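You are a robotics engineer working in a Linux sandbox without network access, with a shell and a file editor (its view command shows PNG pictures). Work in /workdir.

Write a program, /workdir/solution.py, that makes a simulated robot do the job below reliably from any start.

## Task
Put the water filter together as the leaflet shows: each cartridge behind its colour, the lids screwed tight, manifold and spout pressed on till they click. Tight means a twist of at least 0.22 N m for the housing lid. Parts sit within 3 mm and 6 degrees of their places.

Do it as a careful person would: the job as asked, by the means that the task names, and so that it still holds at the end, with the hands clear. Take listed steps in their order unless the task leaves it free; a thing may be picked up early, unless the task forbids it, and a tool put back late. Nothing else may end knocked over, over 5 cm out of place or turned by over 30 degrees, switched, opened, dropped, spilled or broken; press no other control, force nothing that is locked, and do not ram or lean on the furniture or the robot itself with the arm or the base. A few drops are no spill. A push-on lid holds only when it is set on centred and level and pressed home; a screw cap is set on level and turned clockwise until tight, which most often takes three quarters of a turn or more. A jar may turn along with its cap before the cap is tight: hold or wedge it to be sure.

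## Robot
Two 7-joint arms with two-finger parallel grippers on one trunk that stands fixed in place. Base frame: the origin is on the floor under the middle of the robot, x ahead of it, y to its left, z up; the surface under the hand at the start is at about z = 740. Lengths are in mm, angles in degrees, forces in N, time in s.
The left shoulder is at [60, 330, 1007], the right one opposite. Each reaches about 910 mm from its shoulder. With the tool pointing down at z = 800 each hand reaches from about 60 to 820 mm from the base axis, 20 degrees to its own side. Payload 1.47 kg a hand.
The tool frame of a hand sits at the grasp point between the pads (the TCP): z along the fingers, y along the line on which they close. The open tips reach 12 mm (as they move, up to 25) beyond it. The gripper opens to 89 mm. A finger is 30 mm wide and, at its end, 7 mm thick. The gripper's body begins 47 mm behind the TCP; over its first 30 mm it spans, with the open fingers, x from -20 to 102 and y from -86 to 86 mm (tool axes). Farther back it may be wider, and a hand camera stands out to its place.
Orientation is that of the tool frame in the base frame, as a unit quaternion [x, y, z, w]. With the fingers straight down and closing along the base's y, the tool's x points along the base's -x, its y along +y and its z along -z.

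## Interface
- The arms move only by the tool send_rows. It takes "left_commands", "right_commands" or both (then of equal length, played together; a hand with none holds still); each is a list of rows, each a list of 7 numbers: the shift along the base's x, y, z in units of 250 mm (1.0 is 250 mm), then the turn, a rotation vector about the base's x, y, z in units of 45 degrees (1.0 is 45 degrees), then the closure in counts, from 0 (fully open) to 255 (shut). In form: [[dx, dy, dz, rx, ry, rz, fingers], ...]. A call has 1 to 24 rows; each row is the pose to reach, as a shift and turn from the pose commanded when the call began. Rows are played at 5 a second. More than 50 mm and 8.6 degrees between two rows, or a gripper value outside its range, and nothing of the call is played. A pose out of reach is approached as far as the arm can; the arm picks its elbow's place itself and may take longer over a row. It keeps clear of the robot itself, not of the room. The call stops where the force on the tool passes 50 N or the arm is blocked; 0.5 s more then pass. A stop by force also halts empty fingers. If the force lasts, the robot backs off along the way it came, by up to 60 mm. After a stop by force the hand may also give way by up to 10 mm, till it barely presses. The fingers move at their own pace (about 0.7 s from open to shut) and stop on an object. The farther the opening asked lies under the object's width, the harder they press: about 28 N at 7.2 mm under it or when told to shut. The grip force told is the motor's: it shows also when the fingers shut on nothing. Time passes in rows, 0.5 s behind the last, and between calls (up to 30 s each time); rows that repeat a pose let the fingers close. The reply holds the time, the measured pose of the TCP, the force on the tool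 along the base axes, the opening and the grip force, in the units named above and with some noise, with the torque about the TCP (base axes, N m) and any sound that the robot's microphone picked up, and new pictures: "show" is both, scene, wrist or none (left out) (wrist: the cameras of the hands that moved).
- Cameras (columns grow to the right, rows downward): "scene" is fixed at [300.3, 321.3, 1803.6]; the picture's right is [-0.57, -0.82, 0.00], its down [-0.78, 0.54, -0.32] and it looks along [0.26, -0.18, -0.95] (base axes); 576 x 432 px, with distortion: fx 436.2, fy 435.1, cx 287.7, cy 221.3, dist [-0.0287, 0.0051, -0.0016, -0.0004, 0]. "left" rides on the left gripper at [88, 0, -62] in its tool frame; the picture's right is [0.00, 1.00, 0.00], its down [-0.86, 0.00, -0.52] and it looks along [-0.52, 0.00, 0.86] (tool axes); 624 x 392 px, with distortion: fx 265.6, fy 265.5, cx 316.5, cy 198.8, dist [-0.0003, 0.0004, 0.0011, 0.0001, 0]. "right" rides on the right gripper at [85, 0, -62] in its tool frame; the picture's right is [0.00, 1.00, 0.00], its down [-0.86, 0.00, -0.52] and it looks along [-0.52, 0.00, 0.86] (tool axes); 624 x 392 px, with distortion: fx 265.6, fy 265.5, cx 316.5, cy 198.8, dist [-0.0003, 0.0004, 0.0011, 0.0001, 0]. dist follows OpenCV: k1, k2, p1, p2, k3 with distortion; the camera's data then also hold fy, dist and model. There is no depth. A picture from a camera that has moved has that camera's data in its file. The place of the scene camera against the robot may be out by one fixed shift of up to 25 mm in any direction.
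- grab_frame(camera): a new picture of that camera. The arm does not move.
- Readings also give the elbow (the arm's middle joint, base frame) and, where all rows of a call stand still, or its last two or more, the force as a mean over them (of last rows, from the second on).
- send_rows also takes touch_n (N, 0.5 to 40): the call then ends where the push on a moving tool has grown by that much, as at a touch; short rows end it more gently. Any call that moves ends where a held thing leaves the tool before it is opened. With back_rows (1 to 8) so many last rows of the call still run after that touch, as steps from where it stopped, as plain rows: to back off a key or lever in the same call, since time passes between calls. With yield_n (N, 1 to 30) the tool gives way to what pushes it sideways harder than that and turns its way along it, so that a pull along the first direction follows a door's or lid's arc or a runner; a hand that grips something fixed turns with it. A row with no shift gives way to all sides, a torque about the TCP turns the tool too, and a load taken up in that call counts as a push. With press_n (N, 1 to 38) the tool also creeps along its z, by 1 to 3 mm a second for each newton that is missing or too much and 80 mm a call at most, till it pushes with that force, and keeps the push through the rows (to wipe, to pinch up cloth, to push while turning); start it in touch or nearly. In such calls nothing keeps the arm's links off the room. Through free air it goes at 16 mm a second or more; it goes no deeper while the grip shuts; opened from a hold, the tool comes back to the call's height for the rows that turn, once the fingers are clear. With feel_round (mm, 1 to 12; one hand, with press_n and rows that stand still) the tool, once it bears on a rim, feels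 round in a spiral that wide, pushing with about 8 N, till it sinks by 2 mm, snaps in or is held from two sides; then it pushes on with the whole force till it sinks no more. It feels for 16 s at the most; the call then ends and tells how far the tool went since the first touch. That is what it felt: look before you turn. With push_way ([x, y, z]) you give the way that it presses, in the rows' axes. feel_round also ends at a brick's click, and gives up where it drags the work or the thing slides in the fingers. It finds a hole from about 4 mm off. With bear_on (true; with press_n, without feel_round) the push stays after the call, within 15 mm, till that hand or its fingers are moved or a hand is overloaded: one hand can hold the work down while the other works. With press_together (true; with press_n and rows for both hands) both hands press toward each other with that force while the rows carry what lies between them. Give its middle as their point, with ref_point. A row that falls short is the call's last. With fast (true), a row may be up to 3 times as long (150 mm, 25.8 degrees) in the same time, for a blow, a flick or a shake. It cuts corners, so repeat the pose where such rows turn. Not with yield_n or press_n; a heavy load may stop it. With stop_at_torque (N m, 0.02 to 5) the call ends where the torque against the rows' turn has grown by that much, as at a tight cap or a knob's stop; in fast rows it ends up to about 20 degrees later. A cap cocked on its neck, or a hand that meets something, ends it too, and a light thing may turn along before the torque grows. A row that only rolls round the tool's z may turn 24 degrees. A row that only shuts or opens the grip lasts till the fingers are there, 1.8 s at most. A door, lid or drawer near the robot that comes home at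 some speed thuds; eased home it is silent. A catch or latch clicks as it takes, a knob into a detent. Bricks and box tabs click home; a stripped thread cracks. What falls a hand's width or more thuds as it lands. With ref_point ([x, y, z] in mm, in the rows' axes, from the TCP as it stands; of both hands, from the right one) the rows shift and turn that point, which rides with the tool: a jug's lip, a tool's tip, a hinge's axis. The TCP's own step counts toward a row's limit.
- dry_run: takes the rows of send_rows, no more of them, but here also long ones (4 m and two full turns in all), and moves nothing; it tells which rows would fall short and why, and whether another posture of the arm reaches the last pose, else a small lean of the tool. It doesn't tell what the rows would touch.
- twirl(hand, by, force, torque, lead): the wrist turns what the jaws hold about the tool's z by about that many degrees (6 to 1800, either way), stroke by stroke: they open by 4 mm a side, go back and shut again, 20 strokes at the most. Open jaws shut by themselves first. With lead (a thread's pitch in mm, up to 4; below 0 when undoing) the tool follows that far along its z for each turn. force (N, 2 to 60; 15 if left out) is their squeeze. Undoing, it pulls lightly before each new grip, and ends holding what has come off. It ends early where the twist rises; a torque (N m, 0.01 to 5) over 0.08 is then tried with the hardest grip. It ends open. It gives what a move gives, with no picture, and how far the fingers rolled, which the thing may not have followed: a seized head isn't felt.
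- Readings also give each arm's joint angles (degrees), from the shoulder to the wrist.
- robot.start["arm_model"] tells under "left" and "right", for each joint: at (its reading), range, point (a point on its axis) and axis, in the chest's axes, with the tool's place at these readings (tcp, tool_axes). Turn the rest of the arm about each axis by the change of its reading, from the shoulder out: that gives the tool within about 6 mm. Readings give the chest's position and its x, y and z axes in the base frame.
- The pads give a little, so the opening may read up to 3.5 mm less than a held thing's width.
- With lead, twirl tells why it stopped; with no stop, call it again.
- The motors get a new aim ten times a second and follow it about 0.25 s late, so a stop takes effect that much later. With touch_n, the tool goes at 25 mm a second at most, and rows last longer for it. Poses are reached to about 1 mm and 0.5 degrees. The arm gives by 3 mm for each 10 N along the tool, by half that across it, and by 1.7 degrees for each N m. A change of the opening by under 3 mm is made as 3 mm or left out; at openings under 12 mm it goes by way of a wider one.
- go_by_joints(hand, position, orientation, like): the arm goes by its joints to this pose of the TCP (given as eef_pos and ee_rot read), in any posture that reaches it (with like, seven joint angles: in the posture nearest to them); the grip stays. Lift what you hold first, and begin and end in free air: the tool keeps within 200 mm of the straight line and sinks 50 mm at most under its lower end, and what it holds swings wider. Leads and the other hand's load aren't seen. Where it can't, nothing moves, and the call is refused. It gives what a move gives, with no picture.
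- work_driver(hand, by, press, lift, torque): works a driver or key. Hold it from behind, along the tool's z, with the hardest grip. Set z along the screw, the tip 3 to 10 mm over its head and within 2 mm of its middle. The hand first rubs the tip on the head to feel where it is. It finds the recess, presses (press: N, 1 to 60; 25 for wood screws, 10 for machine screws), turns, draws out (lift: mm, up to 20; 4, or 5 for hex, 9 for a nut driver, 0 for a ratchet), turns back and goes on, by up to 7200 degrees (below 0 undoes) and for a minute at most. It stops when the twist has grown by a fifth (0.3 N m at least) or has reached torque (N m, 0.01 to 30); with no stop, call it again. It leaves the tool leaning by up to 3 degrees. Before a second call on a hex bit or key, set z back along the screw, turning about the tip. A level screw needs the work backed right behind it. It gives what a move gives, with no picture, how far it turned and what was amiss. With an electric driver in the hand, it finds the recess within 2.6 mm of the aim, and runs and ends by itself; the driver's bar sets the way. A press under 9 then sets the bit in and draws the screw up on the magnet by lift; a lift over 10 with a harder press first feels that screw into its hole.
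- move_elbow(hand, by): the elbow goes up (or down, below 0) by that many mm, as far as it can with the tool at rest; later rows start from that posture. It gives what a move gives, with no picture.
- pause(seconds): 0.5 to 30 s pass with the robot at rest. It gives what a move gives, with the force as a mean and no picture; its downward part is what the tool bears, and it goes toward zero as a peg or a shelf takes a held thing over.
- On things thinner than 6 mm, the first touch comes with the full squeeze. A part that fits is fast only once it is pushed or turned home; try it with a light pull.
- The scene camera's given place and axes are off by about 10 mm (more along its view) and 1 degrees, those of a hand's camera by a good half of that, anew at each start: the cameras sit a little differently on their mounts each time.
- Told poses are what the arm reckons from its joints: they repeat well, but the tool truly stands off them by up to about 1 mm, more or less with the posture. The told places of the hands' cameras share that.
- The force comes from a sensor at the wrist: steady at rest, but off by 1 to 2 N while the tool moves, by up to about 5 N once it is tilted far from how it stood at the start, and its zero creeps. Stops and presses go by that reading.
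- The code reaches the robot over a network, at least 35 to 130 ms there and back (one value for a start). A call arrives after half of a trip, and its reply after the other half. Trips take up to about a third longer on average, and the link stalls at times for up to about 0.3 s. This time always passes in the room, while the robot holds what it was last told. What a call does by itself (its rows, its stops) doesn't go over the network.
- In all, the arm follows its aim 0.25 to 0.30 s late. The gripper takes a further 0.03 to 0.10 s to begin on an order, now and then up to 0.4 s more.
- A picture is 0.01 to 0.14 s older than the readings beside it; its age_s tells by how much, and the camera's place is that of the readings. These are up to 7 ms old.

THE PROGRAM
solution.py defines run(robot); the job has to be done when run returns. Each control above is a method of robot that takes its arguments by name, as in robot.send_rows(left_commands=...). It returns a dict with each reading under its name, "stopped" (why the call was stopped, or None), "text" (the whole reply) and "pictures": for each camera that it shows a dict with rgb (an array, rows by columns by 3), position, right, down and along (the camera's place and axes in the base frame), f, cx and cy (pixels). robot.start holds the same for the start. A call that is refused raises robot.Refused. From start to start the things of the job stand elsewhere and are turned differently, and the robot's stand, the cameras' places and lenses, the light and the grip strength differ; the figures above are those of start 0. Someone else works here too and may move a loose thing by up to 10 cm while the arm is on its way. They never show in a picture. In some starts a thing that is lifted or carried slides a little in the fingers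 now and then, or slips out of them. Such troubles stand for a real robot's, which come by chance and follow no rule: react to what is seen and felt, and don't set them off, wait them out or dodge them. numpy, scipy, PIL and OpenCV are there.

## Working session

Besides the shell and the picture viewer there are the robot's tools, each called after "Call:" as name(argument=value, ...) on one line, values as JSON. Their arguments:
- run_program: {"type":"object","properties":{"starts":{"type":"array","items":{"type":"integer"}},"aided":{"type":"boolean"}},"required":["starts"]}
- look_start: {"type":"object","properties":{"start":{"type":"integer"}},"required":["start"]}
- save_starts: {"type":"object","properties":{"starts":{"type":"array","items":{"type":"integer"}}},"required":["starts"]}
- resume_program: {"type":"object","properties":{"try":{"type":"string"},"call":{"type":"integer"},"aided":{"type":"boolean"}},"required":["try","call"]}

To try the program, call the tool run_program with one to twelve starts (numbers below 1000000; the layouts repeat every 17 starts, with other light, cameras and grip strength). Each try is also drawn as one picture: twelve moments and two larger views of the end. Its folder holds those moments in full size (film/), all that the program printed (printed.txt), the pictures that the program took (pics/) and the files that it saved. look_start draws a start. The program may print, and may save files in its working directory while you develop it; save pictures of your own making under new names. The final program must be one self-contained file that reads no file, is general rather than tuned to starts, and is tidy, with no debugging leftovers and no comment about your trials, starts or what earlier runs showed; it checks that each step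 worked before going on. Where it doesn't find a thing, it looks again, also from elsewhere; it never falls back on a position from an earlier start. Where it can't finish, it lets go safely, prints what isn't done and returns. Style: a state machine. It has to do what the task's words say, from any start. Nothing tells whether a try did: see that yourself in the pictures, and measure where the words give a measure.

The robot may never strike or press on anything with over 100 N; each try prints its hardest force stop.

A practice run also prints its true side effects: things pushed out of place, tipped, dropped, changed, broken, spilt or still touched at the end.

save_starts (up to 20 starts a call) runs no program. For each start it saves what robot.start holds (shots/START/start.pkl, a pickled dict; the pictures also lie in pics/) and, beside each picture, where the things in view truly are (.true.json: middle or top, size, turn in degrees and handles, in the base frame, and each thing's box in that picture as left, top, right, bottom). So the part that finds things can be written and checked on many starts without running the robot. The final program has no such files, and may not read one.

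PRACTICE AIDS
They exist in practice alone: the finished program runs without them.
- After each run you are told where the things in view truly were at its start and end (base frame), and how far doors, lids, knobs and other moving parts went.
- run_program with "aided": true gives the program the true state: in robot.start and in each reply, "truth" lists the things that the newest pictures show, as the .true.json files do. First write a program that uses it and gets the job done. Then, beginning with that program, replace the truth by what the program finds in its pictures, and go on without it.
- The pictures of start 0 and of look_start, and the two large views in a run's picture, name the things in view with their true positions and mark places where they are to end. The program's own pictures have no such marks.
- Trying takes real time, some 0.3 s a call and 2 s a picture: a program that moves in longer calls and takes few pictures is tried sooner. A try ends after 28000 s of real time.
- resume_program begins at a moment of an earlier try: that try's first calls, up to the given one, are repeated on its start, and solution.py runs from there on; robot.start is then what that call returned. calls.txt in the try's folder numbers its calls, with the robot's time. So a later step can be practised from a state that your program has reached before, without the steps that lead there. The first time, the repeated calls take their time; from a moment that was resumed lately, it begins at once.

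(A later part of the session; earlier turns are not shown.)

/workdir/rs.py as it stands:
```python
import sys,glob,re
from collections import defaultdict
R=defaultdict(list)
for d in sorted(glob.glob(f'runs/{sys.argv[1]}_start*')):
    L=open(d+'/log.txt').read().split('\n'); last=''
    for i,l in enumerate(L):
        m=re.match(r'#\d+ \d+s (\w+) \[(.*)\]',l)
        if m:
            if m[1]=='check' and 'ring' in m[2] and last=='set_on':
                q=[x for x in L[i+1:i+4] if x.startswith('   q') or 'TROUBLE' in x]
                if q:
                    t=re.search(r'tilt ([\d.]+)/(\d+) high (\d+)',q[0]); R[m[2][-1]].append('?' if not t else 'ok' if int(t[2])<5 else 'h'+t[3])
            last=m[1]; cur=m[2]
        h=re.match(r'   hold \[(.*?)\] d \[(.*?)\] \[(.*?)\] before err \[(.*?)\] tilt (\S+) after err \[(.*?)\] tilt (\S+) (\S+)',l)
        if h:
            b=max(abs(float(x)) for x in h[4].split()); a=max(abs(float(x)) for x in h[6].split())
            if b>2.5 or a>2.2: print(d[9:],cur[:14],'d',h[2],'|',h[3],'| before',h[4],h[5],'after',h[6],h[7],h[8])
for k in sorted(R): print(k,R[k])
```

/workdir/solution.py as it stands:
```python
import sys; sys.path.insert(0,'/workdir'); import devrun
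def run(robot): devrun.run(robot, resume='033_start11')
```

```bash
cd /workdir && sed -n 330,620p src/f_job.py; cat devrun.py stub.sh sm.sh build.py
```

```text
                 enumerate(itertools.product((self.left, self.right), self.loose[self.part]))
                 if (plan := self.plan_grip(arm, pose))]
        if plans:
            _, _, arm, pose = min(plans)
        elif self.loose[self.part]:
            pose = self.loose[self.part][-1]
            arm = self.left if pose.p[1] > 0 else self.right
        else:
            return self.sweep
        self.use(arm)
        arm.width = FULLY_OPEN
        top = np.array([*pose.p[:2], max(block[6] for block in part_blocks(self.part, pose))])
        self.loose[self.part].remove(pose)
        self.views = []
        for rise, twist in CLOSE_LOOKS:
            self.travel(self.over(self.hover(top + Z * rise, twist + 20 * self.step.tries)))
            self.views.append(look(arm))
            if len(self.views) >= self.part.looks and (found := self.note(self.part, self.views, pose.p, 140)):
                break
        else:
            raise Trouble('it is not where it was seen')
        self.chosen = min(found, key=lambda new: norm(new.p - pose.p))
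        if norm(self.chosen.p - pose.p) > 30:
            raise Trouble('it is not where it was seen')
        return self.pick

    def sweep(self):
        """Looks all over the table for the part."""
        first = self.left if self.part in (*self.cartridges, self.ring) else self.right
        for arm in (first, self.right if first is self.left else self.left):
            self.use(arm)
            for place in LOOKOUTS[arm.name]:
                view = self.look_out(place)
                if self.part is self.spout and arm is self.right:
                    self.note_tray([view])
                if self.note(self.part, [view], [place[0] + 120, place[1]], 380):
                    return self.find
        raise Trouble('it is nowhere to be seen')

    def pick(self):
        arm, part, pose = self.arm, self.part, self.chosen
        plan = self.plan_grip(arm, pose)
        if not plan:
            raise Trouble('there is no way to grip it')
        tool = plan[1]
        top = max(block[6] for block in part_blocks(part, pose))
        rise = Z * (top + 12 - np.min((tool @ gripper_points(part.gape))[:, 2]))
        self.travel(arm.within_reach(tool + rise))
        view = look(arm)
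        if part.refine(pose, [view], (1, 1, 1, 1, 1, 1))[1] < 0.6 * part.good_fit:
            raise Trouble('it is not where it was seen')
        grip = pose.inverse() @ tool
        pose = self.grounded(part, part.refine(pose, self.views + [view])[0])
        tool = pose @ grip if part is not self.ring else Pose((pose @ grip).p, tool.R)
        arm.set_width(part.gape)
        self.shunned.append(tool)
        arm.settle(tool + rise)
        if part is self.ring:
            arm.settle(tool + tool.R[:, 2] * -9)
            missing = arm.lower(tool + tool.R[:, 2] * 1.5, 2, 1.2) - 1.5
        else:
            missing = arm.lower(tool, 3, 4)
        if missing > 2.5:
            raise Trouble('the fingers met something on their way down')
        arm.set_width(0)
        if not part.is_gripped(arm.opening):
            raise Trouble('the fingers did not close on it')
        self.held = self.centred(arm.pose.inverse() @ pose)
        self.loose[part].remove(self.chosen)
        self.misses = 0
        self.go(arm.pose + Z * part.lift)
        return self.align

    def centred(self, held):
        """Where a part is in the tool once the fingers have drawn it between them."""
        if self.part is self.ring:
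            return held + Y * (np.sign(held.p[1]) * 23.5 - held.p[1])
        squared = Pose(held.p, turn(swing(held.R[:, 2], unit(held.R[:, 2] * [1, 0, 1]))) @ held.R)
        if not self.part.round:
            squared.R = turn(swing(squared.R[:, 0], unit(squared.R[:, 0] * [1, 0, 1]))) @ squared.R
        return squared + Y * -held.p[1]

    def measure_hold(self, view):
        """Sees how the part sits in the fingers; it is taken to have slid only where that fits clearly better."""
        part, pads = self.part, Pose(Z * (tip_length(self.part.width) - 6))
        camera = self.arm.camera.inverse()

        def fitted(held, slack):
            def moved(x):
                return pads.nudged(x) @ pads.inverse() @ held
            x, quality = fit(lambda x, _: camera @ moved(x), slack, part.held_outline, [view], (8, 5, 3, 2),
                             part.signal)
            return quality, moved(x)

        quality, held = fitted(self.held, part.slack)
        if quality < 0.8:
            for slide, angle in itertools.product(range(0, 21, 4), (0, -8, 8)):
                slid = pads.nudged(np.r_[-slide * self.held.R[:, 2], 0, angle, 0]) @ pads.inverse() @ self.held
                option = fitted(slid, np.maximum(part.slack, (1, 0, 3, 0, 5 if angle else 0, 0)))
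                if option[0] - 0.12 - 0.01 * abs(angle) > quality:
                    quality, held = option[0] - 0.12 - 0.01 * abs(angle), option[1]
        if part is self.ring or norm(held.p - self.held.p) > 1.6:
            self.held = held
        return quality

    def align(self):
        """Brings the part just over its place, by a picture that shows both."""
        arm, part = self.arm, self.part
        if part is self.ring and (self.measure_hold(look(arm)) < 0.3 or norm(swing(self.held.R[:, 2], -Z)) > 12
                                  or not self.placing_tool(arm, self.held, part.entry + 14)):
            return self.put_down
        tool = self.over_place()
        for _ in range(4):
            self.travel(tool + self.base.R @ part.lookout)
            view = self.look_at_base()
            if part is not self.spout:
                self.measure_hold(view)
            tool, last = self.over_place(), tool
            if norm(tool.p - last.p) < 4:
                break
        self.travel(tool + Z * part.lookout[2])
        arm.settle(tool + ASIDES[self.misses] + Z * (part.lookout[2] - 4), self.held.p)
        self.check_hold()
        return self.set_on

    def over_place(self):
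        tool = self.placing_tool(self.arm, self.held, self.part.entry + 14)
        if not tool:
            raise Trouble('its place is out of reach')
        return tool

    def free_spot(self):
        """A tool pose that stands the part on a roomy spot where it is easy to grip again, or None."""
        arm, blocks = self.arm, np.array(self.obstacles())
        places = [tray @ [x, y, TRAY_FLOOR - TABLE] for tray in self.trays.values()
                  for x, y in itertools.product(range(-90, 91, 30), repeat=2)]
        places += [self.base @ [x, 115, 0] for x in range(-120, 121, 30)]
        tall = blocks[blocks[:, 6] > TRAY_FLOOR]

        def worth(place):
            return (min(side_gaps(tall, place[None]).min(), 60) - 0.02 * norm(place - arm.pose.p)
                    + min(0, arm.spare_reach(Pose(place + Z * 60, DOWN)) - 30))

        points = np.vstack([gripper_points(self.part.gape), self.held @ self.part.skin])
        for place in sorted(places, key=worth, reverse=True)[:40]:
            tools = [Pose(place, self.base.R @ turn(Z * spin)) @ self.held.inverse() for spin in range(0, 360, 30)]
            for tool in sorted(tools, key=lambda tool: abs(arm.twist(tool) - 90)):
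                tool += Z * (place[2] - np.min((tool @ points)[:, 2]))
                if in_range(arm, tool + Z * 30) and room(blocks, tool @ points) > 8:
                    return tool
        return None

    def put_down(self):
        """Puts the part down on a free spot, to grip it anew."""
        tool = self.free_spot()
        if not tool:
            raise Trouble('there is no place to put it down')
        self.travel(tool + Z * 22)
        self.arm.lower(tool + Z * -3, 2)
        self.loose[self.part].append(self.grounded(self.part, self.arm.pose @ self.held))
        self.let_go()
        self.shunned = []
        self.step.tries += 0.5
        return self.find if self.step.tries < TRIES else self.finish

    def let_go(self):
        self.arm.set_width(self.part.gape)
        self.held = None
        self.go(self.arm.within_reach(self.arm.pose + Z * 30))

    def set_on(self):
        """Lowers the part onto its place; where it meets a rim, tries a little to the side."""
        arm, part = self.arm, self.part
        over = arm.pose
        seat = over + Z * (TABLE + part.seat - (over @ self.held.p)[2])
        if part is self.ring:
            arm.lower(seat + Z * -2, 2, 1.5)
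            self.check_hold()
            self.let_go()
            return self.check
        arm.lower(seat + Z * max(part.entry - part.seat - 10, -2), 3)
        if part is self.spout and arm.pose.p[2] - seat.p[2] > part.drop:
            arm.stay(3, press_n=8, feel_round=5)
        if (arm.pose @ self.held.p)[2] < TABLE + part.entry - 2.5:
            arm.lower(arm.pose.at_height(seat.p[2] - 2), 6, 4)
        self.check_hold()
        if arm.pose.p[2] - seat.p[2] > part.drop and arm.go(arm.pose.at_height(over.p[2]), 3, touch_n=7):
            self.misses += 1
            if self.misses == len(ASIDES):
                raise Trouble('it does not go on')
            return self.align
        return {self.lid: self.screw, self.manifold: self.press, self.spout: self.press}.get(part, self.release)

    def release(self):
        self.let_go()
        return self.check

    def screw(self):
        arm = self.arm
        foot = arm.pose @ self.held.p
        if norm(yaw_and_lean(arm.pose.R)[1]) > 1.5 or norm(self.held.p[:2]) > 1.5:
            self.let_go()
            point = self.step.place(self.base, foot[2] - TABLE + self.part.tips_at + tip_length(self.part.width)).p
            self.go(self.hover(point + Z * 25, 90))
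            arm.settle(self.hover(point, 90))
        self.held = None
        for _ in range(3):
            reply = arm.command('twirl', hand=arm.name, by=1100, force=25, torque=LID_TORQUE, lead=3)
            if reply['stopped']:
                break
        self.let_go()
        if 'torque asked' not in str(reply['stopped']):
            raise Trouble('it did not come tight')
        return self.check

    def press(self):
        if not self.arm.press():
            raise Trouble('it did not click')
        return self.release

    def check(self):
        """Looks from both sides whether the part is where it belongs."""
        arm, part = self.arm, self.part
        arm.width = FULLY_OPEN
        point = self.step.place(self.base, part.home + max(part.height + 55, 100)).p
        tool = Pose(point, attitude(self.facing_labels(point)))
        views = []
        for shift in ([-55, 100, 0], [-55, -100, 0]) if part is self.ring else ([0, 50, 0], [0, -50, 0]):
            self.travel(self.over(tool @ Pose(shift)))
            views.append(look(arm))
        self.note_base(views[-1])
        home = self.step.place(self.base, part.home)
        guesses = [home]
        if part is self.ring:
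            guesses += [Pose(home.p + Z * 10, turn(21 * heading(angle))) for angle in range(0, 360, 45)] + [home + Z * 17]
        pose, quality = max((refine(guess, (2, 2, 2, 2, 2, 0 if part.round else 2), part.seated_outline, views,
                                    signal=part.signal) for guess in guesses), key=lambda fitted: fitted[1])
        self.chosen, self.quality = pose, quality
        if quality < 0.35:
            raise Trouble('it is not in its place')
        if part is self.ring and pose.p[2] > home.p[2] + 3.5:
            return self.level_ring
        self.step.done = True
        return self.next_step

    def level_ring(self):
        """Levers a ring that hangs on the neck level by pressing its high side down and outward."""
        arm, ring = self.arm, self.chosen
        self.step.tries += 0.5
        if self.step.tries >= TRIES:
            raise Trouble('it does not go down')
        axis = self.step.place(self.base, NECK_TOP).p
        high = bearing(-ring.R[:, 2]) if ring.tilt > 6 else bearing(axis - ring.p)
        tools = [Pose(axis + Z * tip_length(41), attitude(high + angle)) for angle in (90, -90)]
        tool = min(tools, key=lambda tool: abs(arm.twist(tool) - 120))
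        arm.set_width(41)
        self.travel(tool + Z * 28)
        arm.settle(tool + Z * 11)
        arm.lower(tool, 5, 1)
        print(arm.pose.p - tool.p, arm.force)  # dev
        arm.set_width(49)
        print(arm.pose.p - tool.p, arm.force)  # dev
        arm.lower(tool + Z * -12, 5, 1.5)
        print(arm.pose.p - tool.p, arm.force)  # dev
        self.go(tool + Z * 28)
        return self.check

    def recover(self):
        """Frees the hand and tries the step again, a limited number of times."""
        self.step.tries += 1
        if self.step.tries >= TRIES + 2:
            return self.finish
        if not self.held:
            self.arm.set_width(max(self.arm.width, self.part.gape))
        self.arm.go(self.arm.within_reach(self.arm.pose + Z * 40), 5, touch_n=8)
        if self.held:
            return self.put_down
        if self.step.tries >= TRIES:
            return self.finish
        return self.find if len(self.bases) == 2 else self.survey

    def finish(self):
        for arm in (self.arm, self.left, self.right):
            self.park(arm)
        undone = [str(step) for step in self.steps if not step.done]
        print('Not done: ' + ', '.join(undone) if undone else 'The water filter is put together.')


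def run(robot):
    Job(robot).run()
# dev wrapper: logs states, saves views with truth
import sys, pickle, time
sys.path.insert(0, '/workdir')
import src.f_job as J, src.b_vision as V
from src.f_job import *
np.set_printoptions(suppress=True, linewidth=200, precision=1)
LOG = open('log.txt', 'w')
def log(*a): print(*a, file=LOG, flush=True)
class Spy:
    def __init__(s, robot): s.r = robot; s.start = robot.start; s.Refused = robot.Refused; s.n = 0; s.truth = None; s.t = 0; s.quiet = 0; s.f = 0
    def __getattr__(s, name):
        f = getattr(s.r, name)
        def g(**kw):
            r = f(**kw); s.n += 1; s.t = r.get('time', s.t)
            if r.get('pictures'): s.truth = r.get('truth')
            if r.get('heard'): log(f'   #{s.n} heard', r['heard'], s.f)
            s.f = (r.get('left_ft_force'), r.get('right_ft_force'))
            if 'feel_round' in kw: log('   felt', {k: v for k, v in r.items() if not k.startswith(('left', 'right', 'chest', 'pict', 'text', 'truth'))})
            if r['stopped'] and 'touch_n' not in kw: log(f'   #{s.n} {name} stopped:', r['stopped'][:110], r.get('fingers rolled', ''))
            for h in ('left', 'right'):
                j = r.get(h + '_joint angles')
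                if j is not None and abs(j[2]) > 70 and s.n > s.quiet: s.quiet = s.n + 30; log(f'   #{s.n} posture', h, j)
            if 'out of reach' in r['text'] and name != 'move_elbow': log(f'   #{s.n} short', r['text'][max(0, r['text'].find('out of reach') - 80):][:200].replace('\n', ' '))
            return r
        return g
def tru(job, p, dz=0):
    T = job.left.robot.truth
    key = {'white cartridge': 'sediment', 'black cartridge': 'carbon', 'orange cartridge': 'mineral', 'lid': 'housing lid'}.get(job.part.name, job.part.name)
    T = [t for t in T or [] if key in t['name']]
    if not T: return ''
    c = p @ {'Cartridge': [0, 0, 50], 'Ring': [0, 0, 0], 'Lid': [0, 0, 26.5], 'Manifold': [0, 0, 21], 'Spout': [33, 0, 49.3]}[type(job.part).__name__]
    t = min(T, key=lambda t: norm(c - t['centre']))
    return f"err {c - t['centre']} tilt {p.tilt:.1f}/{t['tilt']}"
def save(job, n):
    arms = {a.name: (a.camera, a.white, a.width) for a in (job.left, job.right)}
    pickle.dump(dict(arms=arms, arm=job.arm.name, parked=[a.name for a in job.parked], bases={a.name: b for a, b in job.bases.items()}, trays={a.name: b for a, b in job.trays.items()},
        loose={p.name: v for p, v in job.loose.items()}, held=job.held, chosen=job.chosen, done=[s.done for s in job.steps], step=job.steps.index(job.step) if job.step in job.steps else 0, now=job.now,
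        readings={k: v for k, v in job.left.readings.items() if k.startswith(('left_', 'right_'))}), open(f'j{n:04d}_{job.now}.pk', 'wb'))
def restore(job, f, readings=False):
    d = pickle.load(open(f, 'rb')); A = {'left': job.left, 'right': job.right}
    for n, (c, w, wd) in d['arms'].items(): A[n].camera, A[n].white, A[n].width = c, w, wd
    job.arm = A[d['arm']]; job.parked = {A[n] for n in d['parked']}; job.bases = {A[n]: b for n, b in d['bases'].items()}; job.trays = {A[n]: b for n, b in d['trays'].items()}
    for p in job.loose: job.loose[p] = d['loose'][p.name]
    job.held, job.chosen = d['held'], d['chosen']
    for s, x in zip(job.steps, d['done']): s.done = x
    job.step = job.steps[d['step']]
    if readings: job.left.readings.update(d['readings'])
    return d['now']
def run(robot, resume=None, state=None, skip=(), stop=None):
    spy = Spy(robot); job = Job(spy); k = [0]
    def look(arm):
        pic = arm.stay(show='wrist')['pictures'][arm.name]; v = View(pic, arm); k[0] += 1
        d = dict(pic); d.update(tcp=arm.pose.p, quat=arm.read('ee_rot'), arm=arm.name, opening=arm.opening, truth=spy.truth, camera=arm.camera, white=arm.white, held=job.held, part=job.part.name, state=job.now, base=job.bases.get(arm), x=job.step.x)
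        pickle.dump(d, open(f'v{spy.n:04d}_{job.now}_{job.part.name.split()[0]}.pkl', 'wb')); return v
    J.look = look; J.print = lambda *a: log('   >', *a)
    for name in ('survey', 'find', 'sweep', 'pick', 'align', 'put_down', 'set_on', 'screw', 'press', 'check', 'recover', 'finish', 'stand_up', 'level_ring', 'put_back'):
        if not hasattr(job, name): continue
        def wrap_(f, name=name):
            def g():
                job.now = name; save(job, spy.n); log(f'#{spy.n} {spy.t:.0f}s {name} [{job.step}]')
                try: nxt = f()
                except Trouble as e: log('   TROUBLE', e, job.arm.name, job.arm.pose.p, job.arm.opening); raise
                a = job.arm
                if name == 'survey': log('  ', {p.name: [q.p.round().tolist() for q in v] for p, v in job.loose.items()}, [t.p for t in job.trays.values()])
                if name == 'find' and job.chosen: log('  ', a.name, job.chosen.p, tru(job, job.chosen))
                if name == 'pick': log('   tool', job.shunned[-1].p, 'lean', yaw_and_lean(job.shunned[-1].R)[1], 'twist', round(a.twist(job.shunned[-1])), 'opening', a.opening, 'held', job.held.p)
                if name == 'set_on' and job.held: log('   foot', a.pose @ job.held.p - job.step.place(job.base, job.part.seat).p)
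                if name == 'check': log('   q', round(job.quality, 2), 'off', job.chosen.p - job.step.place(job.base, job.part.home).p, tru(job, job.chosen), 'high', round(bearing(-job.chosen.R[:, 2]) - job.grip_side) % 360)
                if name == 'align' and job.held: job.grip_side = bearing(a.pose.p - a.pose @ job.held.p)
                if stop and stop(job): return None
                return nxt
            return g
        setattr(job, name, wrap_(getattr(job, name)))
    mh = job.measure_hold
    def measure_hold(view):
        h0 = job.held; r = mh(view); h = job.held
        log('   hold', h.p, 'd', h.p - h0.p, turn_vector(h.R @ h0.R.T), 'before', tru(job, view.tool @ h0), 'after', tru(job, view.tool @ h), round(r,2)); return r
    job.measure_hold = measure_hold
    job.steps = [s for i, s in enumerate(job.steps) if i not in skip]
    job.now = ''; job.grip_side = 0
    if robot.start.get('time', 0) > 1:
        import glob
        def dist(f):
            r = pickle.load(open(f, 'rb'))['readings']
            return sum(norm(np.subtract(r[k], robot.start[k])) for k in ('left_eef_pos', 'right_eef_pos', 'left_joint angles', 'right_joint angles') if k in robot.start)
        resume = min(sorted(glob.glob(f'/workdir/runs/{resume}*/j*.pk')), key=dist); log('resume', resume, dist(resume))
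        now = restore(job, resume); first = [getattr(job, state or now)]; sv = job.survey; job.survey = lambda: (first.pop() if first else sv)()
    job.run()
#!/bin/sh
printf "import sys; sys.path.insert(0,'/workdir'); import devrun\ndef run(robot): devrun.run(robot$1)\n" > /workdir/solution.py
#!/bin/bash
# summary of a run
for d in runs/$1_start*; do echo "== $d $(tail -1 $d/log.txt | cut -c1-110)"; grep -E "TROUBLE|posture|short|put_down \\[|thud|crack|left the tool|blocked|force" $d/log.txt | cut -c1-${2:-130} | head -${3:-8}; done
import glob
out = []
for f in sorted(glob.glob('src/[a-z]_*.py')):
    t = ''.join(l for l in open(f) if not l.rstrip().endswith('# dev')).strip('\n')
    out.append(t)
open('final.py', 'w').write('\n\n\n'.join(out) + '\n')
```

Call:
resume_program(try="033_start11", call=407, aided=true)

```text
start 11: the program ran to its end; ended at 846 s after 35 calls; force stops 0; side effects: none; picture: runs/034_start11/film.png
truly, at the start (base frame, mm): water filter base middle [496.0, 101.0, 817.0], turned -97.0 degrees; sediment cartridge middle [580.0, 440.0, 796.0], turned -62.0 degrees; sealing ring middle [633.0, 223.0, 742.0], turned 26.0 degrees; carbon cartridge middle [600.0, 351.0, 796.0], turned -45.0 degrees; sealing ring middle [421.0, 438.0, 755.0], turned 91.0 degrees; mineral cartridge middle [466.0, 612.0, 790.0], turned -116.0 degrees; sealing ring middle [679.0, 538.0, 752.0], turned -128.0 degrees; housing lid middle [451.0, -131.0, 772.0], turned -90.0 degrees; housing lid middle [450.0, -214.0, 772.0], turned -90.0 degrees; housing lid middle [450.0, -297.0, 772.0], turned -90.0 degrees; pipe manifold middle [540.0, -214.0, 767.0], turned -90.0 degrees; swivel spout middle [615.0, -210.0, 795.0],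 turned -180.0 degrees; water filter leaflet middle [794.0, 108.0, 873.0], turned -87.0 degrees; cartridge tray middle [535.0, 410.0, 748.0], turned -90.0 degrees; filter lid tray middle [525.0, -214.0, 758.0], turned -90.0 degrees
truly, at the end (base frame, mm): water filter base middle [496.0, 100.0, 817.0], turned -97.0 degrees; sediment cartridge middle [516.0, 203.0, 820.0], turned -89.0 degrees; sealing ring middle [516.0, 204.0, 837.0], turned -16.0 degrees; carbon cartridge middle [508.0, 119.0, 820.0], turned -73.0 degrees; sealing ring middle [506.0, 118.0, 837.0], turned -72.0 degrees; mineral cartridge middle [498.0, 35.0, 820.0], turned 170.0 degrees; sealing ring middle [497.0, 35.0, 837.0], turned -177.0 degrees; housing lid middle [497.0, 35.0, 866.0], turned 82.0 degrees; housing lid middle [507.0, 119.0, 866.0], turned 115.0 degrees; housing lid middle [517.0, 204.0, 866.0], turned 113.0 degrees; pipe manifold middle [504.0, 89.0, 902.0], turned -97.0 degrees; swivel spout middle [457.0, -20.0, 959.0], turned -98.0 degrees; cartridge tray middle [535.0, 410.0, 748.0], turned -90.0 degrees
```

```bash
cd /workdir && cat runs/034_start11/log.txt; cat runs/034_start11/printed.txt; ./stub.sh
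```

```text
resume /workdir/runs/033_start11/j0407_find.pk 0.7893116012896025
#0 0s find [spout]
   right [ 614.7 -243.1  746.1] err [ 0.  -0.4  0.6] tilt 0.4/1
#4 788s pick [spout]
   tool [ 614.9 -242.5  816.5] lean [ 0.2  0.2 -0. ] twist 279 opening 9.9 held [ 0.5  0.  71.7]
#14 807s align [spout]
#18 815s set_on [spout]
   felt {'stopped': 'stopped in row 3 (right hand): it sank and bears again, or is held from two sides; the commanded pose is now the measured one', 'time': 824.2, 'the right tool went since the first touch': [-1.4, -1.1, -10.7], 'stopped in row 3 (right hand)': 'it sank and bears again, or is held from two sides; the commanded pose is now the measured one'}
   #21 send_rows stopped: stopped in row 3 (right hand): it sank and bears again, or is held from two sides; the commanded pose is now t 
   foot [-1.2 -1.1  0.6]
#22 825s press [spout]
   #26 heard snap ([-0.1, 0.6, -0.3], [-3.2, -2.2, 16.0])
#29 833s check [spout]
   q 0.64 off [-0.2 -0.2  1.3] err [0.1 0.2 0.4] tilt 0.4/0 high 162
#34 843s finish [spout]
   > The water filter is put together.
```

Call:
run_program(starts=[2,3,8,9,10,13,14,16], aided=true)

```text
start 2: the program ran to its end; ended at 829 s after 416 calls; force stops 0; side effects: none; picture: runs/035_start2/film.png
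truly, at the start (base frame, mm): water filter base middle [499.0, 55.0, 817.0], turned -91.0 degrees; sediment cartridge middle [595.0, 360.0, 796.0], turned -90.0 degrees; sealing ring middle [660.0, 496.0, 753.0], turned -169.0 degrees; carbon cartridge middle [605.0, 295.0, 796.0], turned 25.0 degrees; sealing ring middle [393.0, 414.0, 755.0], turned -104.0 degrees; mineral cartridge middle [595.0, 443.0, 796.0], turned -90.0 degrees; sealing ring middle [630.0, 213.0, 753.0], turned 170.0 degrees; housing lid middle [460.0, -177.0, 772.0], turned -90.0 degrees; housing lid middle [460.0, -260.0, 772.0], turned -90.0 degrees; housing lid middle [474.0, -354.0, 772.0], turned 149.0 degrees; pipe manifold middle [550.0, -260.0, 767.0], turned -90.0 degrees; swivel spout middle [625.0, -256.0, 795.0], turned -180.0 degrees; filter lid tray middle [535.0, -260.0, 758.0], turned -90.0 degrees; cartridge tray middle [535.0, 360.0, 748.0], turned -90.0 degrees; water filter leaflet middle [798.0, 73.0, 873.0], turned -87.0 degrees
truly, at the end (base frame, mm): water filter base middle [500.0, 54.0, 817.0], turned -91.0 degrees; sediment cartridge middle [509.0, 158.0, 820.0], turned -141.0 degrees; sealing ring middle [508.0, -11.0, 837.0], turned 48.0 degrees; carbon cartridge middle [509.0, 75.0, 820.0], turned -10.0 degrees; sealing ring middle [510.0, 159.0, 837.0], turned 174.0 degrees; mineral cartridge middle [508.0, -10.0, 820.0], turned -132.0 degrees; sealing ring middle [509.0, 73.0, 837.0], turned 81.0 degrees; housing lid middle [508.0, -11.0, 866.0], turned 88.0 degrees; housing lid middle [511.0, 159.0, 866.0], turned 115.0 degrees; housing lid middle [509.0, 74.0, 866.0], turned 8.0 degrees; pipe manifold middle [509.0, 44.0, 902.0], turned -91.0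 degrees; swivel spout middle [473.0, -71.0, 959.0], turned -91.0 degrees; cartridge tray middle [535.0, 360.0, 748.0], turned -90.0 degrees

start 3: the program ran to its end; ended at 869 s after 424 calls; force stops 0; side effects: none; picture: runs/035_start3/film.png
truly, at the start (base frame, mm): water filter base middle [572.0, 159.0, 817.0], turned -94.0 degrees; sediment cartridge middle [632.0, 481.0, 796.0], turned -70.0 degrees; sealing ring middle [636.0, 635.0, 742.0], turned 162.0 degrees; carbon cartridge middle [628.0, 365.0, 796.0], turned 31.0 degrees; sealing ring middle [763.0, 517.0, 742.0], turned -46.0 degrees; mineral cartridge middle [645.0, 543.0, 796.0], turned -90.0 degrees; sealing ring middle [501.0, 584.0, 758.0], turned -178.0 degrees; housing lid middle [489.0, -89.0, 772.0], turned 84.0 degrees; housing lid middle [507.0, -166.0, 772.0], turned -89.0 degrees; housing lid middle [508.0, -249.0, 772.0], turned -89.0 degrees; pipe manifold middle [597.0, -164.0, 767.0], turned -89.0 degrees; swivel spout middle [672.0, -159.0, 795.0], turned -179.0 degrees; cartridge tray middle [585.0, 460.0, 748.0], turned -90.0 degrees; filter lid tray middle [582.0, -165.0, 758.0], turned -89.0 degrees
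truly, at the end (base frame, mm): water filter base middle [569.0, 160.0, 817.0], turned -95.0 degrees; sediment cartridge middle [587.0, 262.0, 820.0], turned -97.0 degrees; sealing ring middle [588.0, 262.0, 837.0], turned 123.0 degrees; carbon cartridge middle [580.0, 179.0, 820.0], turned 7.0 degrees; sealing ring middle [571.0, 95.0, 837.0], turned 154.0 degrees; mineral cartridge middle [573.0, 94.0, 820.0], turned -148.0 degrees; sealing ring middle [580.0, 178.0, 837.0], turned 31.0 degrees; housing lid middle [587.0, 263.0, 866.0], turned -138.0 degrees; housing lid middle [579.0, 179.0, 866.0], turned 57.0 degrees; housing lid middle [571.0, 94.0, 866.0], turned 115.0 degrees; pipe manifold middle [577.0, 149.0, 902.0], turned -95.0 degrees; swivel spout middle [533.0, 36.0, 959.0], turned -93.0 degrees; cartridge tray middle [585.0, 460.0, 748.0], turned -90.0 degrees

start 8: the program ran to its end; ended at 936 s after 453 calls; force stops 0; side effects: none; picture: runs/035_start8/film.png
truly, at the start (base frame, mm): water filter base middle [631.0, 99.0, 817.0], turned -94.0 degrees; sediment cartridge middle [730.0, 445.0, 796.0], turned 35.0 degrees; sealing ring middle [845.0, 398.0, 751.0], turned 77.0 degrees; carbon cartridge middle [745.0, 327.0, 796.0], turned -90.0 degrees; sealing ring middle [829.0, 500.0, 754.0], turned -73.0 degrees; mineral cartridge middle [700.0, 640.0, 790.0], turned -36.0 degrees; sealing ring middle [717.0, 516.0, 754.0], turned 79.0 degrees; housing lid middle [588.0, -132.0, 772.0], turned -86.0 degrees; housing lid middle [594.0, -215.0, 772.0], turned -86.0 degrees; housing lid middle [599.0, -297.0, 772.0], turned -86.0 degrees; pipe manifold middle [683.0, -209.0, 767.0], turned -86.0 degrees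; swivel spout middle [758.0, -200.0, 795.0], turned -176.0 degrees; filter lid tray middle [668.0, -210.0, 758.0], turned -86.0 degrees
truly, at the end (base frame, mm): water filter base middle [624.0, 99.0, 817.0], turned -97.0 degrees; sediment cartridge middle [646.0, 203.0, 820.0], turned 9.0 degrees; sealing ring middle [636.0, 117.0, 837.0], turned -38.0 degrees; carbon cartridge middle [635.0, 117.0, 820.0], turned -101.0 degrees; sealing ring middle [625.0, 32.0, 837.0], turned 145.0 degrees; mineral cartridge middle [624.0, 33.0, 820.0], turned -95.0 degrees; sealing ring middle [644.0, 203.0, 837.0], turned 25.0 degrees; housing lid middle [645.0, 202.0, 866.0], turned 56.0 degrees; housing lid middle [635.0, 117.0, 866.0], turned -20.0 degrees; housing lid middle [626.0, 33.0, 866.0], turned 110.0 degrees; pipe manifold middle [632.0, 88.0, 902.0], turned -97.0 degrees; swivel spout middle [585.0, -24.0, 959.0], turned -95.0 degrees

start 9: the program ran to its end; ended at 783 s after 376 calls; force stops 0; side effects: none; picture: runs/035_start9/film.png
truly, at the start (base frame, mm): water filter base middle [435.0, 160.0, 817.0], turned -90.0 degrees; sediment cartridge middle [523.0, 465.0, 796.0], turned 18.0 degrees; sealing ring middle [457.0, 566.0, 758.0], turned 89.0 degrees; carbon cartridge middle [543.0, 377.0, 796.0], turned -89.0 degrees; sealing ring middle [363.0, 465.0, 755.0], turned 149.0 degrees; mineral cartridge middle [535.0, 549.0, 796.0], turned -72.0 degrees; sealing ring middle [361.0, 364.0, 756.0], turned 141.0 degrees; housing lid middle [404.0, -72.0, 772.0], turned -94.0 degrees; housing lid middle [398.0, -155.0, 772.0], turned -94.0 degrees; housing lid middle [392.0, -238.0, 772.0], turned -94.0 degrees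; pipe manifold middle [488.0, -161.0, 767.0], turned -94.0 degrees; swivel spout middle [563.0, -162.0, 795.0], turned 176.0 degrees; cartridge tray middle [482.0, 459.0, 748.0], turned -89.0 degrees; filter lid tray middle [473.0, -160.0, 758.0], turned -94.0 degrees; water filter leaflet middle [748.0, 163.0, 873.0], turned -94.0 degrees
truly, at the end (base frame, mm): water filter base middle [432.0, 160.0, 817.0], turned -90.0 degrees; sediment cartridge middle [441.0, 265.0, 820.0], turned -3.0 degrees; sealing ring middle [441.0, 265.0, 837.0], turned 33.0 degrees; carbon cartridge middle [443.0, 179.0, 820.0], turned -123.0 degrees; sealing ring middle [440.0, 94.0, 837.0], turned 99.0 degrees; mineral cartridge middle [441.0, 94.0, 820.0], turned -135.0 degrees; sealing ring middle [442.0, 181.0, 837.0], turned 63.0 degrees; housing lid middle [441.0, 94.0, 866.0], turned 84.0 degrees; housing lid middle [442.0, 179.0, 866.0], turned 129.0 degrees; housing lid middle [442.0, 264.0, 866.0], turned 130.0 degrees; pipe manifold middle [441.0, 149.0, 902.0], turned -90.0 degrees; swivel spout middle [407.0, 34.0, 959.0], turned -90.0 degrees; cartridge tray middle [482.0, 459.0, 748.0], turned -89.0 degrees

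start 10: the program ran to its end; ended at 913 s after 443 calls; force stops 0; side effects: none; picture: runs/035_start10/film.png
truly, at the start (base frame, mm): water filter base middle [476.0, 207.0, 817.0], turned -88.0 degrees; sediment cartridge middle [559.0, 484.0, 796.0], turned 111.0 degrees; sealing ring middle [558.0, 569.0, 748.0], turned 70.0 degrees; carbon cartridge middle [544.0, 412.0, 796.0], turned 139.0 degrees; sealing ring middle [391.0, 498.0, 754.0], turned -55.0 degrees; mineral cartridge middle [478.0, 735.0, 790.0], turned 116.0 degrees; sealing ring middle [630.0, 460.0, 754.0], turned 167.0 degrees; housing lid middle [410.0, -23.0, 772.0], turned -79.0 degrees; housing lid middle [390.0, -98.0, 772.0], turned -93.0 degrees; housing lid middle [385.0, -181.0, 772.0], turned -93.0 degrees; pipe manifold middle [479.0, -102.0, 767.0], turned -93.0 degrees; swivel spout middle [554.0, -102.0, 795.0], turned 177.0 degrees; cartridge tray middle [485.0, 510.0, 748.0], turned -90.0 degrees; filter lid tray middle [465.0, -101.0, 758.0], turned -93.0 degrees; water filter leaflet middle [747.0, 183.0, 873.0], turned -88.0 degrees
truly, at the end (base frame, mm): water filter base middle [475.0, 208.0, 817.0], turned -88.0 degrees; sediment cartridge middle [480.0, 312.0, 820.0], turned 93.0 degrees; sealing ring middle [480.0, 313.0, 837.0], turned 40.0 degrees; carbon cartridge middle [483.0, 228.0, 820.0], turned 114.0 degrees; sealing ring middle [484.0, 230.0, 837.0], turned -119.0 degrees; mineral cartridge middle [487.0, 143.0, 820.0], turned 50.0 degrees; sealing ring middle [488.0, 145.0, 837.0], turned 30.0 degrees; housing lid middle [480.0, 313.0, 866.0], turned 96.0 degrees; housing lid middle [487.0, 143.0, 866.0], turned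 85.0 degrees; housing lid middle [483.0, 228.0, 866.0], turned 122.0 degrees; pipe manifold middle [485.0, 198.0, 902.0], turned -88.0 degrees; swivel spout middle [456.0, 82.0, 959.0], turned -88.0 degrees; cartridge tray middle [487.0, 510.0, 748.0], turned -90.0 degrees

start 13: the program ran to its end; ended at 845 s after 409 calls; force stops 0; side effects: none; picture: runs/035_start13/film.png
truly, at the start (base frame, mm): water filter base middle [591.0, 56.0, 817.0], turned -87.0 degrees; sediment cartridge middle [679.0, 361.0, 796.0], turned -93.0 degrees; sealing ring middle [606.0, 533.0, 742.0], turned -12.0 degrees; carbon cartridge middle [695.0, 277.0, 796.0], turned -90.0 degrees; sealing ring middle [804.0, 370.0, 742.0], turned 51.0 degrees; mineral cartridge middle [691.0, 471.0, 796.0], turned -98.0 degrees; sealing ring middle [712.0, 52.0, 742.0], turned 103.0 degrees; housing lid middle [533.0, -184.0, 772.0], turned -84.0 degrees; housing lid middle [542.0, -266.0, 772.0], turned -84.0 degrees; housing lid middle [550.0, -349.0, 772.0], turned -84.0 degrees; pipe manifold middle [631.0, -257.0, 767.0], turned -84.0 degrees; swivel spout middle [705.0, -246.0, 795.0], turned -174.0 degrees; filter lid tray middle [616.0, -259.0, 758.0], turned -84.0 degrees
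truly, at the end (base frame, mm): water filter base middle [590.0, 56.0, 817.0], turned -88.0 degrees; sediment cartridge middle [594.0, 160.0, 820.0], turned -118.0 degrees; sealing ring middle [594.0, 162.0, 837.0], turned -57.0 degrees; carbon cartridge middle [598.0, 75.0, 820.0], turned -116.0 degrees; sealing ring middle [601.0, -8.0, 837.0], turned -143.0 degrees; mineral cartridge middle [601.0, -10.0, 820.0], turned -144.0 degrees; sealing ring middle [598.0, 75.0, 837.0], turned -4.0 degrees; housing lid middle [595.0, 161.0, 866.0], turned 61.0 degrees; housing lid middle [598.0, 76.0, 866.0], turned 121.0 degrees; housing lid middle [602.0, -9.0, 866.0], turned 123.0 degrees; pipe manifold middle [599.0, 46.0, 902.0], turned -88.0 degrees; swivel spout middle [571.0, -70.0, 959.0], turned -88.0 degrees

start 14: the program ran to its end; ended at 888 s after 443 calls; force stops 0; side effects: none; picture: runs/035_start14/film.png
truly, at the start (base frame, mm): water filter base middle [526.0, 10.0, 817.0], turned -88.0 degrees; sediment cartridge middle [577.0, 308.0, 796.0], turned 31.0 degrees; sealing ring middle [390.0, 373.0, 754.0], turned 84.0 degrees; carbon cartridge middle [595.0, 227.0, 796.0], turned -90.0 degrees; sealing ring middle [469.0, 356.0, 755.0], turned -157.0 degrees; mineral cartridge middle [526.0, 527.0, 790.0], turned -96.0 degrees; sealing ring middle [390.0, 134.0, 742.0], turned 137.0 degrees; housing lid middle [450.0, -222.0, 772.0], turned -95.0 degrees; housing lid middle [443.0, -305.0, 772.0], turned -95.0 degrees; housing lid middle [450.0, -392.0, 772.0], turned 81.0 degrees; pipe manifold middle [533.0, -312.0, 767.0], turned -95.0 degrees; swivel spout middle [608.0, -314.0, 795.0], turned 176.0 degrees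; cartridge tray middle [535.0, 310.0, 748.0], turned -90.0 degrees; filter lid tray middle [518.0, -311.0, 758.0], turned -95.0 degrees
truly, at the end (base frame, mm): water filter base middle [527.0, 9.0, 817.0], turned -90.0 degrees; sediment cartridge middle [536.0, 115.0, 820.0], turned 11.0 degrees; sealing ring middle [536.0, 29.0, 837.0], turned -101.0 degrees; carbon cartridge middle [536.0, 29.0, 820.0], turned -118.0 degrees; sealing ring middle [535.0, -57.0, 837.0], turned 107.0 degrees; mineral cartridge middle [536.0, -56.0, 820.0], turned -154.0 degrees; housing lid middle [536.0, 29.0, 866.0], turned 85.0 degrees; housing lid middle [536.0, 114.0, 866.0], turned 119.0 degrees; housing lid middle [536.0, -56.0, 866.0], turned 35.0 degrees; pipe manifold middle [536.0, -1.0, 902.0], turned -90.0 degrees; swivel spout middle [503.0, -119.0, 959.0], turned -85.0 degrees; filter lid tray middle [517.0, -311.0, 758.0], turned -95.0 degrees; cartridge tray middle [535.0, 310.0, 748.0], turned -90.0 degrees

start 16: the program ran to its end; ended at 848 s after 397 calls; force stops 0; side effects: none; picture: runs/035_start16/film.png
truly, at the start (base frame, mm): water filter base middle [497.0, 112.0, 817.0], turned -90.0 degrees; sediment cartridge middle [595.0, 410.0, 796.0], turned -90.0 degrees; sealing ring middle [490.0, 570.0, 751.0], turned -61.0 degrees; carbon cartridge middle [614.0, 305.0, 796.0], turned 123.0 degrees; sealing ring middle [444.0, 413.0, 754.0], turned -129.0 degrees; mineral cartridge middle [614.0, 461.0, 796.0], turned -96.0 degrees; sealing ring middle [623.0, 180.0, 742.0], turned 117.0 degrees; housing lid middle [455.0, -105.0, 772.0], turned -92.0 degrees; housing lid middle [453.0, -188.0, 772.0], turned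 -92.0 degrees; housing lid middle [451.0, -271.0, 772.0], turned -92.0 degrees; pipe manifold middle [543.0, -191.0, 767.0], turned -92.0 degrees; swivel spout middle [618.0, -189.0, 795.0], turned 179.0 degrees; filter lid tray middle [528.0, -190.0, 758.0], turned -92.0 degrees; cartridge tray middle [535.0, 410.0, 748.0], turned -90.0 degrees
truly, at the end (base frame, mm): water filter base middle [494.0, 110.0, 817.0], turned -90.0 degrees; sediment cartridge middle [503.0, 215.0, 820.0], turned -122.0 degrees; sealing ring middle [502.0, 214.0, 837.0], turned -117.0 degrees; carbon cartridge middle [502.0, 130.0, 820.0], turned 104.0 degrees; sealing ring middle [502.0, 130.0, 837.0], turned -159.0 degrees; mineral cartridge middle [504.0, 46.0, 820.0], turned -135.0 degrees; sealing ring middle [503.0, 45.0, 837.0], turned 21.0 degrees; housing lid middle [504.0, 45.0, 866.0], turned 85.0 degrees; housing lid middle [503.0, 130.0, 866.0], turned 130.0 degrees; housing lid middle [502.0, 215.0, 866.0], turned 123.0 degrees; pipe manifold middle [503.0, 100.0, 902.0], turned -89.0 degrees; swivel spout middle [471.0, -17.0, 959.0], turned -87.0 degrees; cartridge tray middle [535.0, 410.0, 748.0], turned -90.0 degrees
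```

```bash
cd /workdir && ./sm.sh 035; python rs.py 035 | tail -30; grep -n "ring on housing 1" -A1 runs/035_start14/log.txt | tail -22; cat runs/035_start14/printed.txt; ls runs/035_start14 | grep -v pk
```

```text
== runs/035_start10    > The water filter is put together.
   TROUBLE there is no way to grip it left [ 632.2  458.3 1046.2] 88.8
   TROUBLE there is no way to grip it left [631.4 458.8 987.6] 88.8
#227 367s put_down [sealing ring on housing 3]
== runs/035_start13    > The water filter is put together.
   #40 posture left [79.8, -14.4, -71.4, 103.6, -13.6, 81.3, -109.0]
== runs/035_start14    > The water filter is put together.
   #41 posture left [82.7, -17.1, -72.4, 103.8, -16.7, 81.8, -106.2]
   #184 posture left [59.5, -7.8, -75.6, 175.1, 2.4, -16.5, -20.0]
   TROUBLE the fingers met something on their way down right [ 451.  -391.6  803.4] 72.0
   TROUBLE it is not where it was seen right [ 451.  -391.5  894.7] 88.8
== runs/035_start16    > The water filter is put together.
   #39 posture left [96.9, -36.9, -72.8, 102.1, -35.0, 90.3, -92.0]
== runs/035_start2    > The water filter is put together.
   #122 posture left [52.8, -9.5, -74.7, 173.0, -5.1, -16.4, -109.0]
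   #254 posture right [87.9, -22.1, -74.1, 103.3, -21.7, 83.7, -102.5]
== runs/035_start3    > The water filter is put together.
== runs/035_start8    > The water filter is put together.
#188 312s put_down [sealing ring on housing 2]
#249 399s put_down [sealing ring on housing 3]
== runs/035_start9    > The water filter is put together.
   #38 posture left [82.0, -15.4, -72.6, 103.4, -15.1, 82.0, -107.8]
   #215 posture right [91.4, -27.9, -73.9, 102.9, -26.7, 85.8, -98.2]
start10 sealing ring o d -2.8  1.8 -5.1 | -12.1   2.7   3.8 | before  3.1  1.8 -3.8 26.1/18 after  0.5 -1.6  0.6 18.1/18 1.0
start8 sealing ring o d -2.8  1.4 -9.9 | -12.8   5.9   4.1 | before  5.4  3.  -5.8 27.6/20 after 0.6 0.2 2.9 19.3/20 0.88
1 ['ok', 'ok', 'h171', 'ok', 'h133', 'h197', 'h206', 'ok']
2 ['h209', 'ok', 'h180', 'h182', 'ok', 'h167', 'ok', 'ok']
3 ['h169', 'h217', 'ok', 'h134', 'h177', 'h178', 'ok', 'ok']
34:#124 199s find [sealing ring on housing 1]
35-   left [390.9 133.8 742.5] err [ 0.9 -0.2  0.5] tilt 0.0/0
36:#128 208s pick [sealing ring on housing 1]
37-   tool [390.9 109.6 764.4] lean [ 0. -0.  0.] twist 34 opening 8.4 held [ 0.4 23.5 23.4]
38:#142 225s align [sealing ring on housing 1]
39-   hold [-0.7 23.4 22.8] d [-1.1 -0.1 -0.6] [-0.5 -0.8  1. ] before err [ 0.3  0.5 -0.7] tilt 0.1/0 after err [ 1.3  0.4 -0.1] tilt 1.0/0 0.89
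--
41:#147 233s set_on [sealing ring on housing 1]
42:#151 238s check [sealing ring on housing 1]
43-   q 0.76 off [ 0.2 -1.  10. ] err [0.5 0.4 0.5] tilt 21.3/21 high 171
44:#155 244s level_ring [sealing ring on housing 1]
45-   > [-0.7  0.5  1.2] [-1.5 -0.3  3.2]
--
48:#166 262s check [sealing ring on housing 1]
49-   q 0.82 off [1.1 0.4 0.3] err [0.4 0.  0.8] tilt 0.4/0 high 134
calls.txt
film
film.png
log.txt
pics
printed.txt
solution.py
```

```bash
cd /workdir; grep -n -B8 -A14 "TROUBLE the fingers" runs/035_start14/log.txt | cut -c1-170; grep -n -B6 -A40 "no way to grip" runs/035_start10/log.txt | cut -c1-170 | head -60
```

```text
90-   foot [-0.3  0.5 -0.1]
91-#288 450s screw [lid on housing 1]
92-   #289 twirl stopped: the twist at the wrist rose to the torque asked for 902.0
93-#291 514s check [lid on housing 1]
94-   q 0.65 off [ 0.4  0.4 -0.4] err [0.1 1.  0.1] tilt 0.4/0 high 340
95-#295 522s find [lid on housing 2]
96-   right [ 450.9 -391.5  746. ] err [0.9 0.5 0.5] tilt 0.0/0
97-#299 529s pick [lid on housing 2]
98:   TROUBLE the fingers met something on their way down right [ 451.  -391.6  803.4] 72.0
99-   > lid on housing 2: the fingers met something on their way down
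100-#308 539s recover [lid on housing 2]
101-#310 542s find [lid on housing 2]
102-   right [ 450.  -221.8  746. ] err [0.  0.2 0.5] tilt 0.0/0
103-#312 545s pick [lid on housing 2]
104-   tool [ 450.1 -221.8  775.2] lean [ 0. -0.  0.] twist 30 opening 54.7 held [ 0.1  0.  29.2]
105-#319 555s align [lid on housing 2]
106-   hold [ 0.1  0.  29.2] d [0. 0. 0.] [0. 0. 0.] before err [-0.2  0.8 -0.2] tilt 0.5/0 after err [-0.2  0.8 -0.2] tilt 0.5/0 0.9
107-#326 566s set_on [lid on housing 2]
108-   foot [ 0.5 -0.4 -0.2]
109-#329 571s screw [lid on housing 2]
110-   #330 twirl stopped: the twist at the wrist rose to the torque asked for 902.0
111-#332 635s check [lid on housing 2]
112-   q 0.64 off [0.1 0.2 0.1] err [-0.2  1.1  0.6] tilt 0.5/0 high 75
56-   > [-0.9  1.2 -6.1] [-1.5  0.9  0.3]
57-#192 308s check [sealing ring on housing 2]
58-   q 0.86 off [0.9 1.1 0.4] err [-0.1 -0.8  0.9] tilt 0.7/0 high 190
59-#196 314s find [sealing ring on housing 3]
60-   left [631.7 459.  754.1] err [ 0.7 -1.   0.1] tilt 25.4/26
61-#200 323s pick [sealing ring on housing 3]
62:   TROUBLE there is no way to grip it left [ 632.2  458.3 1046.2] 88.8
63:   > sealing ring on housing 3: there is no way to grip it
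64-#200 323s recover [sealing ring on housing 3]
65-#202 327s find [sealing ring on housing 3]
66-   left [631.6 459.  753.8] err [ 0.6 -1.  -0.2] tilt 25.6/26
67-#206 335s pick [sealing ring on housing 3]
68:   TROUBLE there is no way to grip it left [631.4 458.8 987.6] 88.8
69:   > sealing ring on housing 3: there is no way to grip it
70-#206 335s recover [sealing ring on housing 3]
71-#208 338s find [sealing ring on housing 3]
72-   left [631.4 459.2 753.9] err [ 0.4 -0.8 -0.1] tilt 25.6/26
73-#212 347s pick [sealing ring on housing 3]
74-   tool [618.7 481.4 783. ] lean [  3.7 -16.3   0. ] twist 199 opening 6.0 held [-9.9 23.5 30. ]
75-#226 366s align [sealing ring on housing 3]
76-   hold [-12.8  25.3  24.9] d [-2.8  1.8 -5.1] [-12.1   2.7   3.8] before err [ 3.1  1.8 -3.8] tilt 26.1/18 after err [ 0.5 -1.6  0.6] tilt 18.1/18 1.0
77-#227 367s put_down [sealing ring on housing 3]
78-#233 380s find [sealing ring on housing 3]
79-   left [547.3 478.7 748.5] err [ 0.3 -0.3  0.5] tilt 0.0/0
80-#237 389s pick [sealing ring on housing 3]
81-   tool [564.3 461.7 770.4] lean [ 0. -0.  0.] twist 30 opening 8.8 held [ 0.5 23.5 23.2]
82-#249 406s align [sealing ring on housing 3]
83-   hold [-1.1 23.7 22.4] d [-1.6  0.2 -0.8] [-0.7 -0.8  1.5] before err [-0.3 -0.9 -0.6] tilt 0.0/0 after err [0.7 0.3 0.2] tilt 1.0/0 0.93
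84-   hold [-1.2 23.8 22.5] d [-0.1  0.1  0.1] [ 0.2 -0.1  0.1] before err [0.8 0.4 0.2] tilt 0.2/1 after err [0.9 0.5 0.1] tilt 0.4/1 0.91
85-#256 417s set_on [sealing ring on housing 3]
86-#260 423s check [sealing ring on housing 3]
87-   q 0.55 off [ 1.  -2.1  9.9] err [ 0.2  0.4 -0.6] tilt 21.2/23 high 169
88-#264 429s level_ring [sealing ring on housing 3]
89-   > [-0.2 -0.   1.1] [-0.8  0.2  1.8]
90-   > [-0.1 -0.  -0.1] [ 0.1 -0.1 -0.2]
91-   > [  0.   -0.1 -11.8] [ 0.  -0.3 -0.1]
92-#272 445s check [sealing ring on housing 3]
93-   q 0.79 off [1.  0.6 0.9] err [ 0.2 -0.8  1.4] tilt 0.9/0 high 200
94-#277 455s find [lid on housing 1]
95-   left [410.3 -23.4 746. ] err [ 0.3 -0.4  0.5] tilt 0.0/0
96-#279 458s pick [lid on housing 1]
97-   tool [410.2 -23.2 775.2] lean [ 0. -0.  0.] twist 75 opening 55.2 held [ 0.4  0.  29.2]
98-#288 471s align [lid on housing 1]
99-   hold [ 0.4  0.  29.2] d [0. 0. 0.] [0. 0. 0.] before err [ 0.2 -0.  -0.1] tilt 0.5/0 after err [ 0.2 -0.  -0.1] tilt 0.5/0 0.91
100-#295 482s set_on [lid on housing 1]
101-   foot [ 0.3  0.4 -0.3]
102-#298 486s screw [lid on housing 1]
103-   #299 twirl stopped: the twist at the wrist rose to the torque asked for 859.0
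104-#301 559s check [lid on housing 1]
105-   q 0.86 off [0.4 0.4 0.3] err [-0.1 -0.4  0.8] tilt 0.2/0 high 78
106-#305 565s find [lid on housing 2]
107-   right [ 385.5 -180.1  746. ] err [0.5 0.9 0.5] tilt 0.0/0
108-#310 576s pick [lid on housing 2]
109-   tool [ 385.4 -180.2  775.2] lean [ 0. -0.  0.] twist 70 opening 55.2 held [-0.7  0.  29.4]
```

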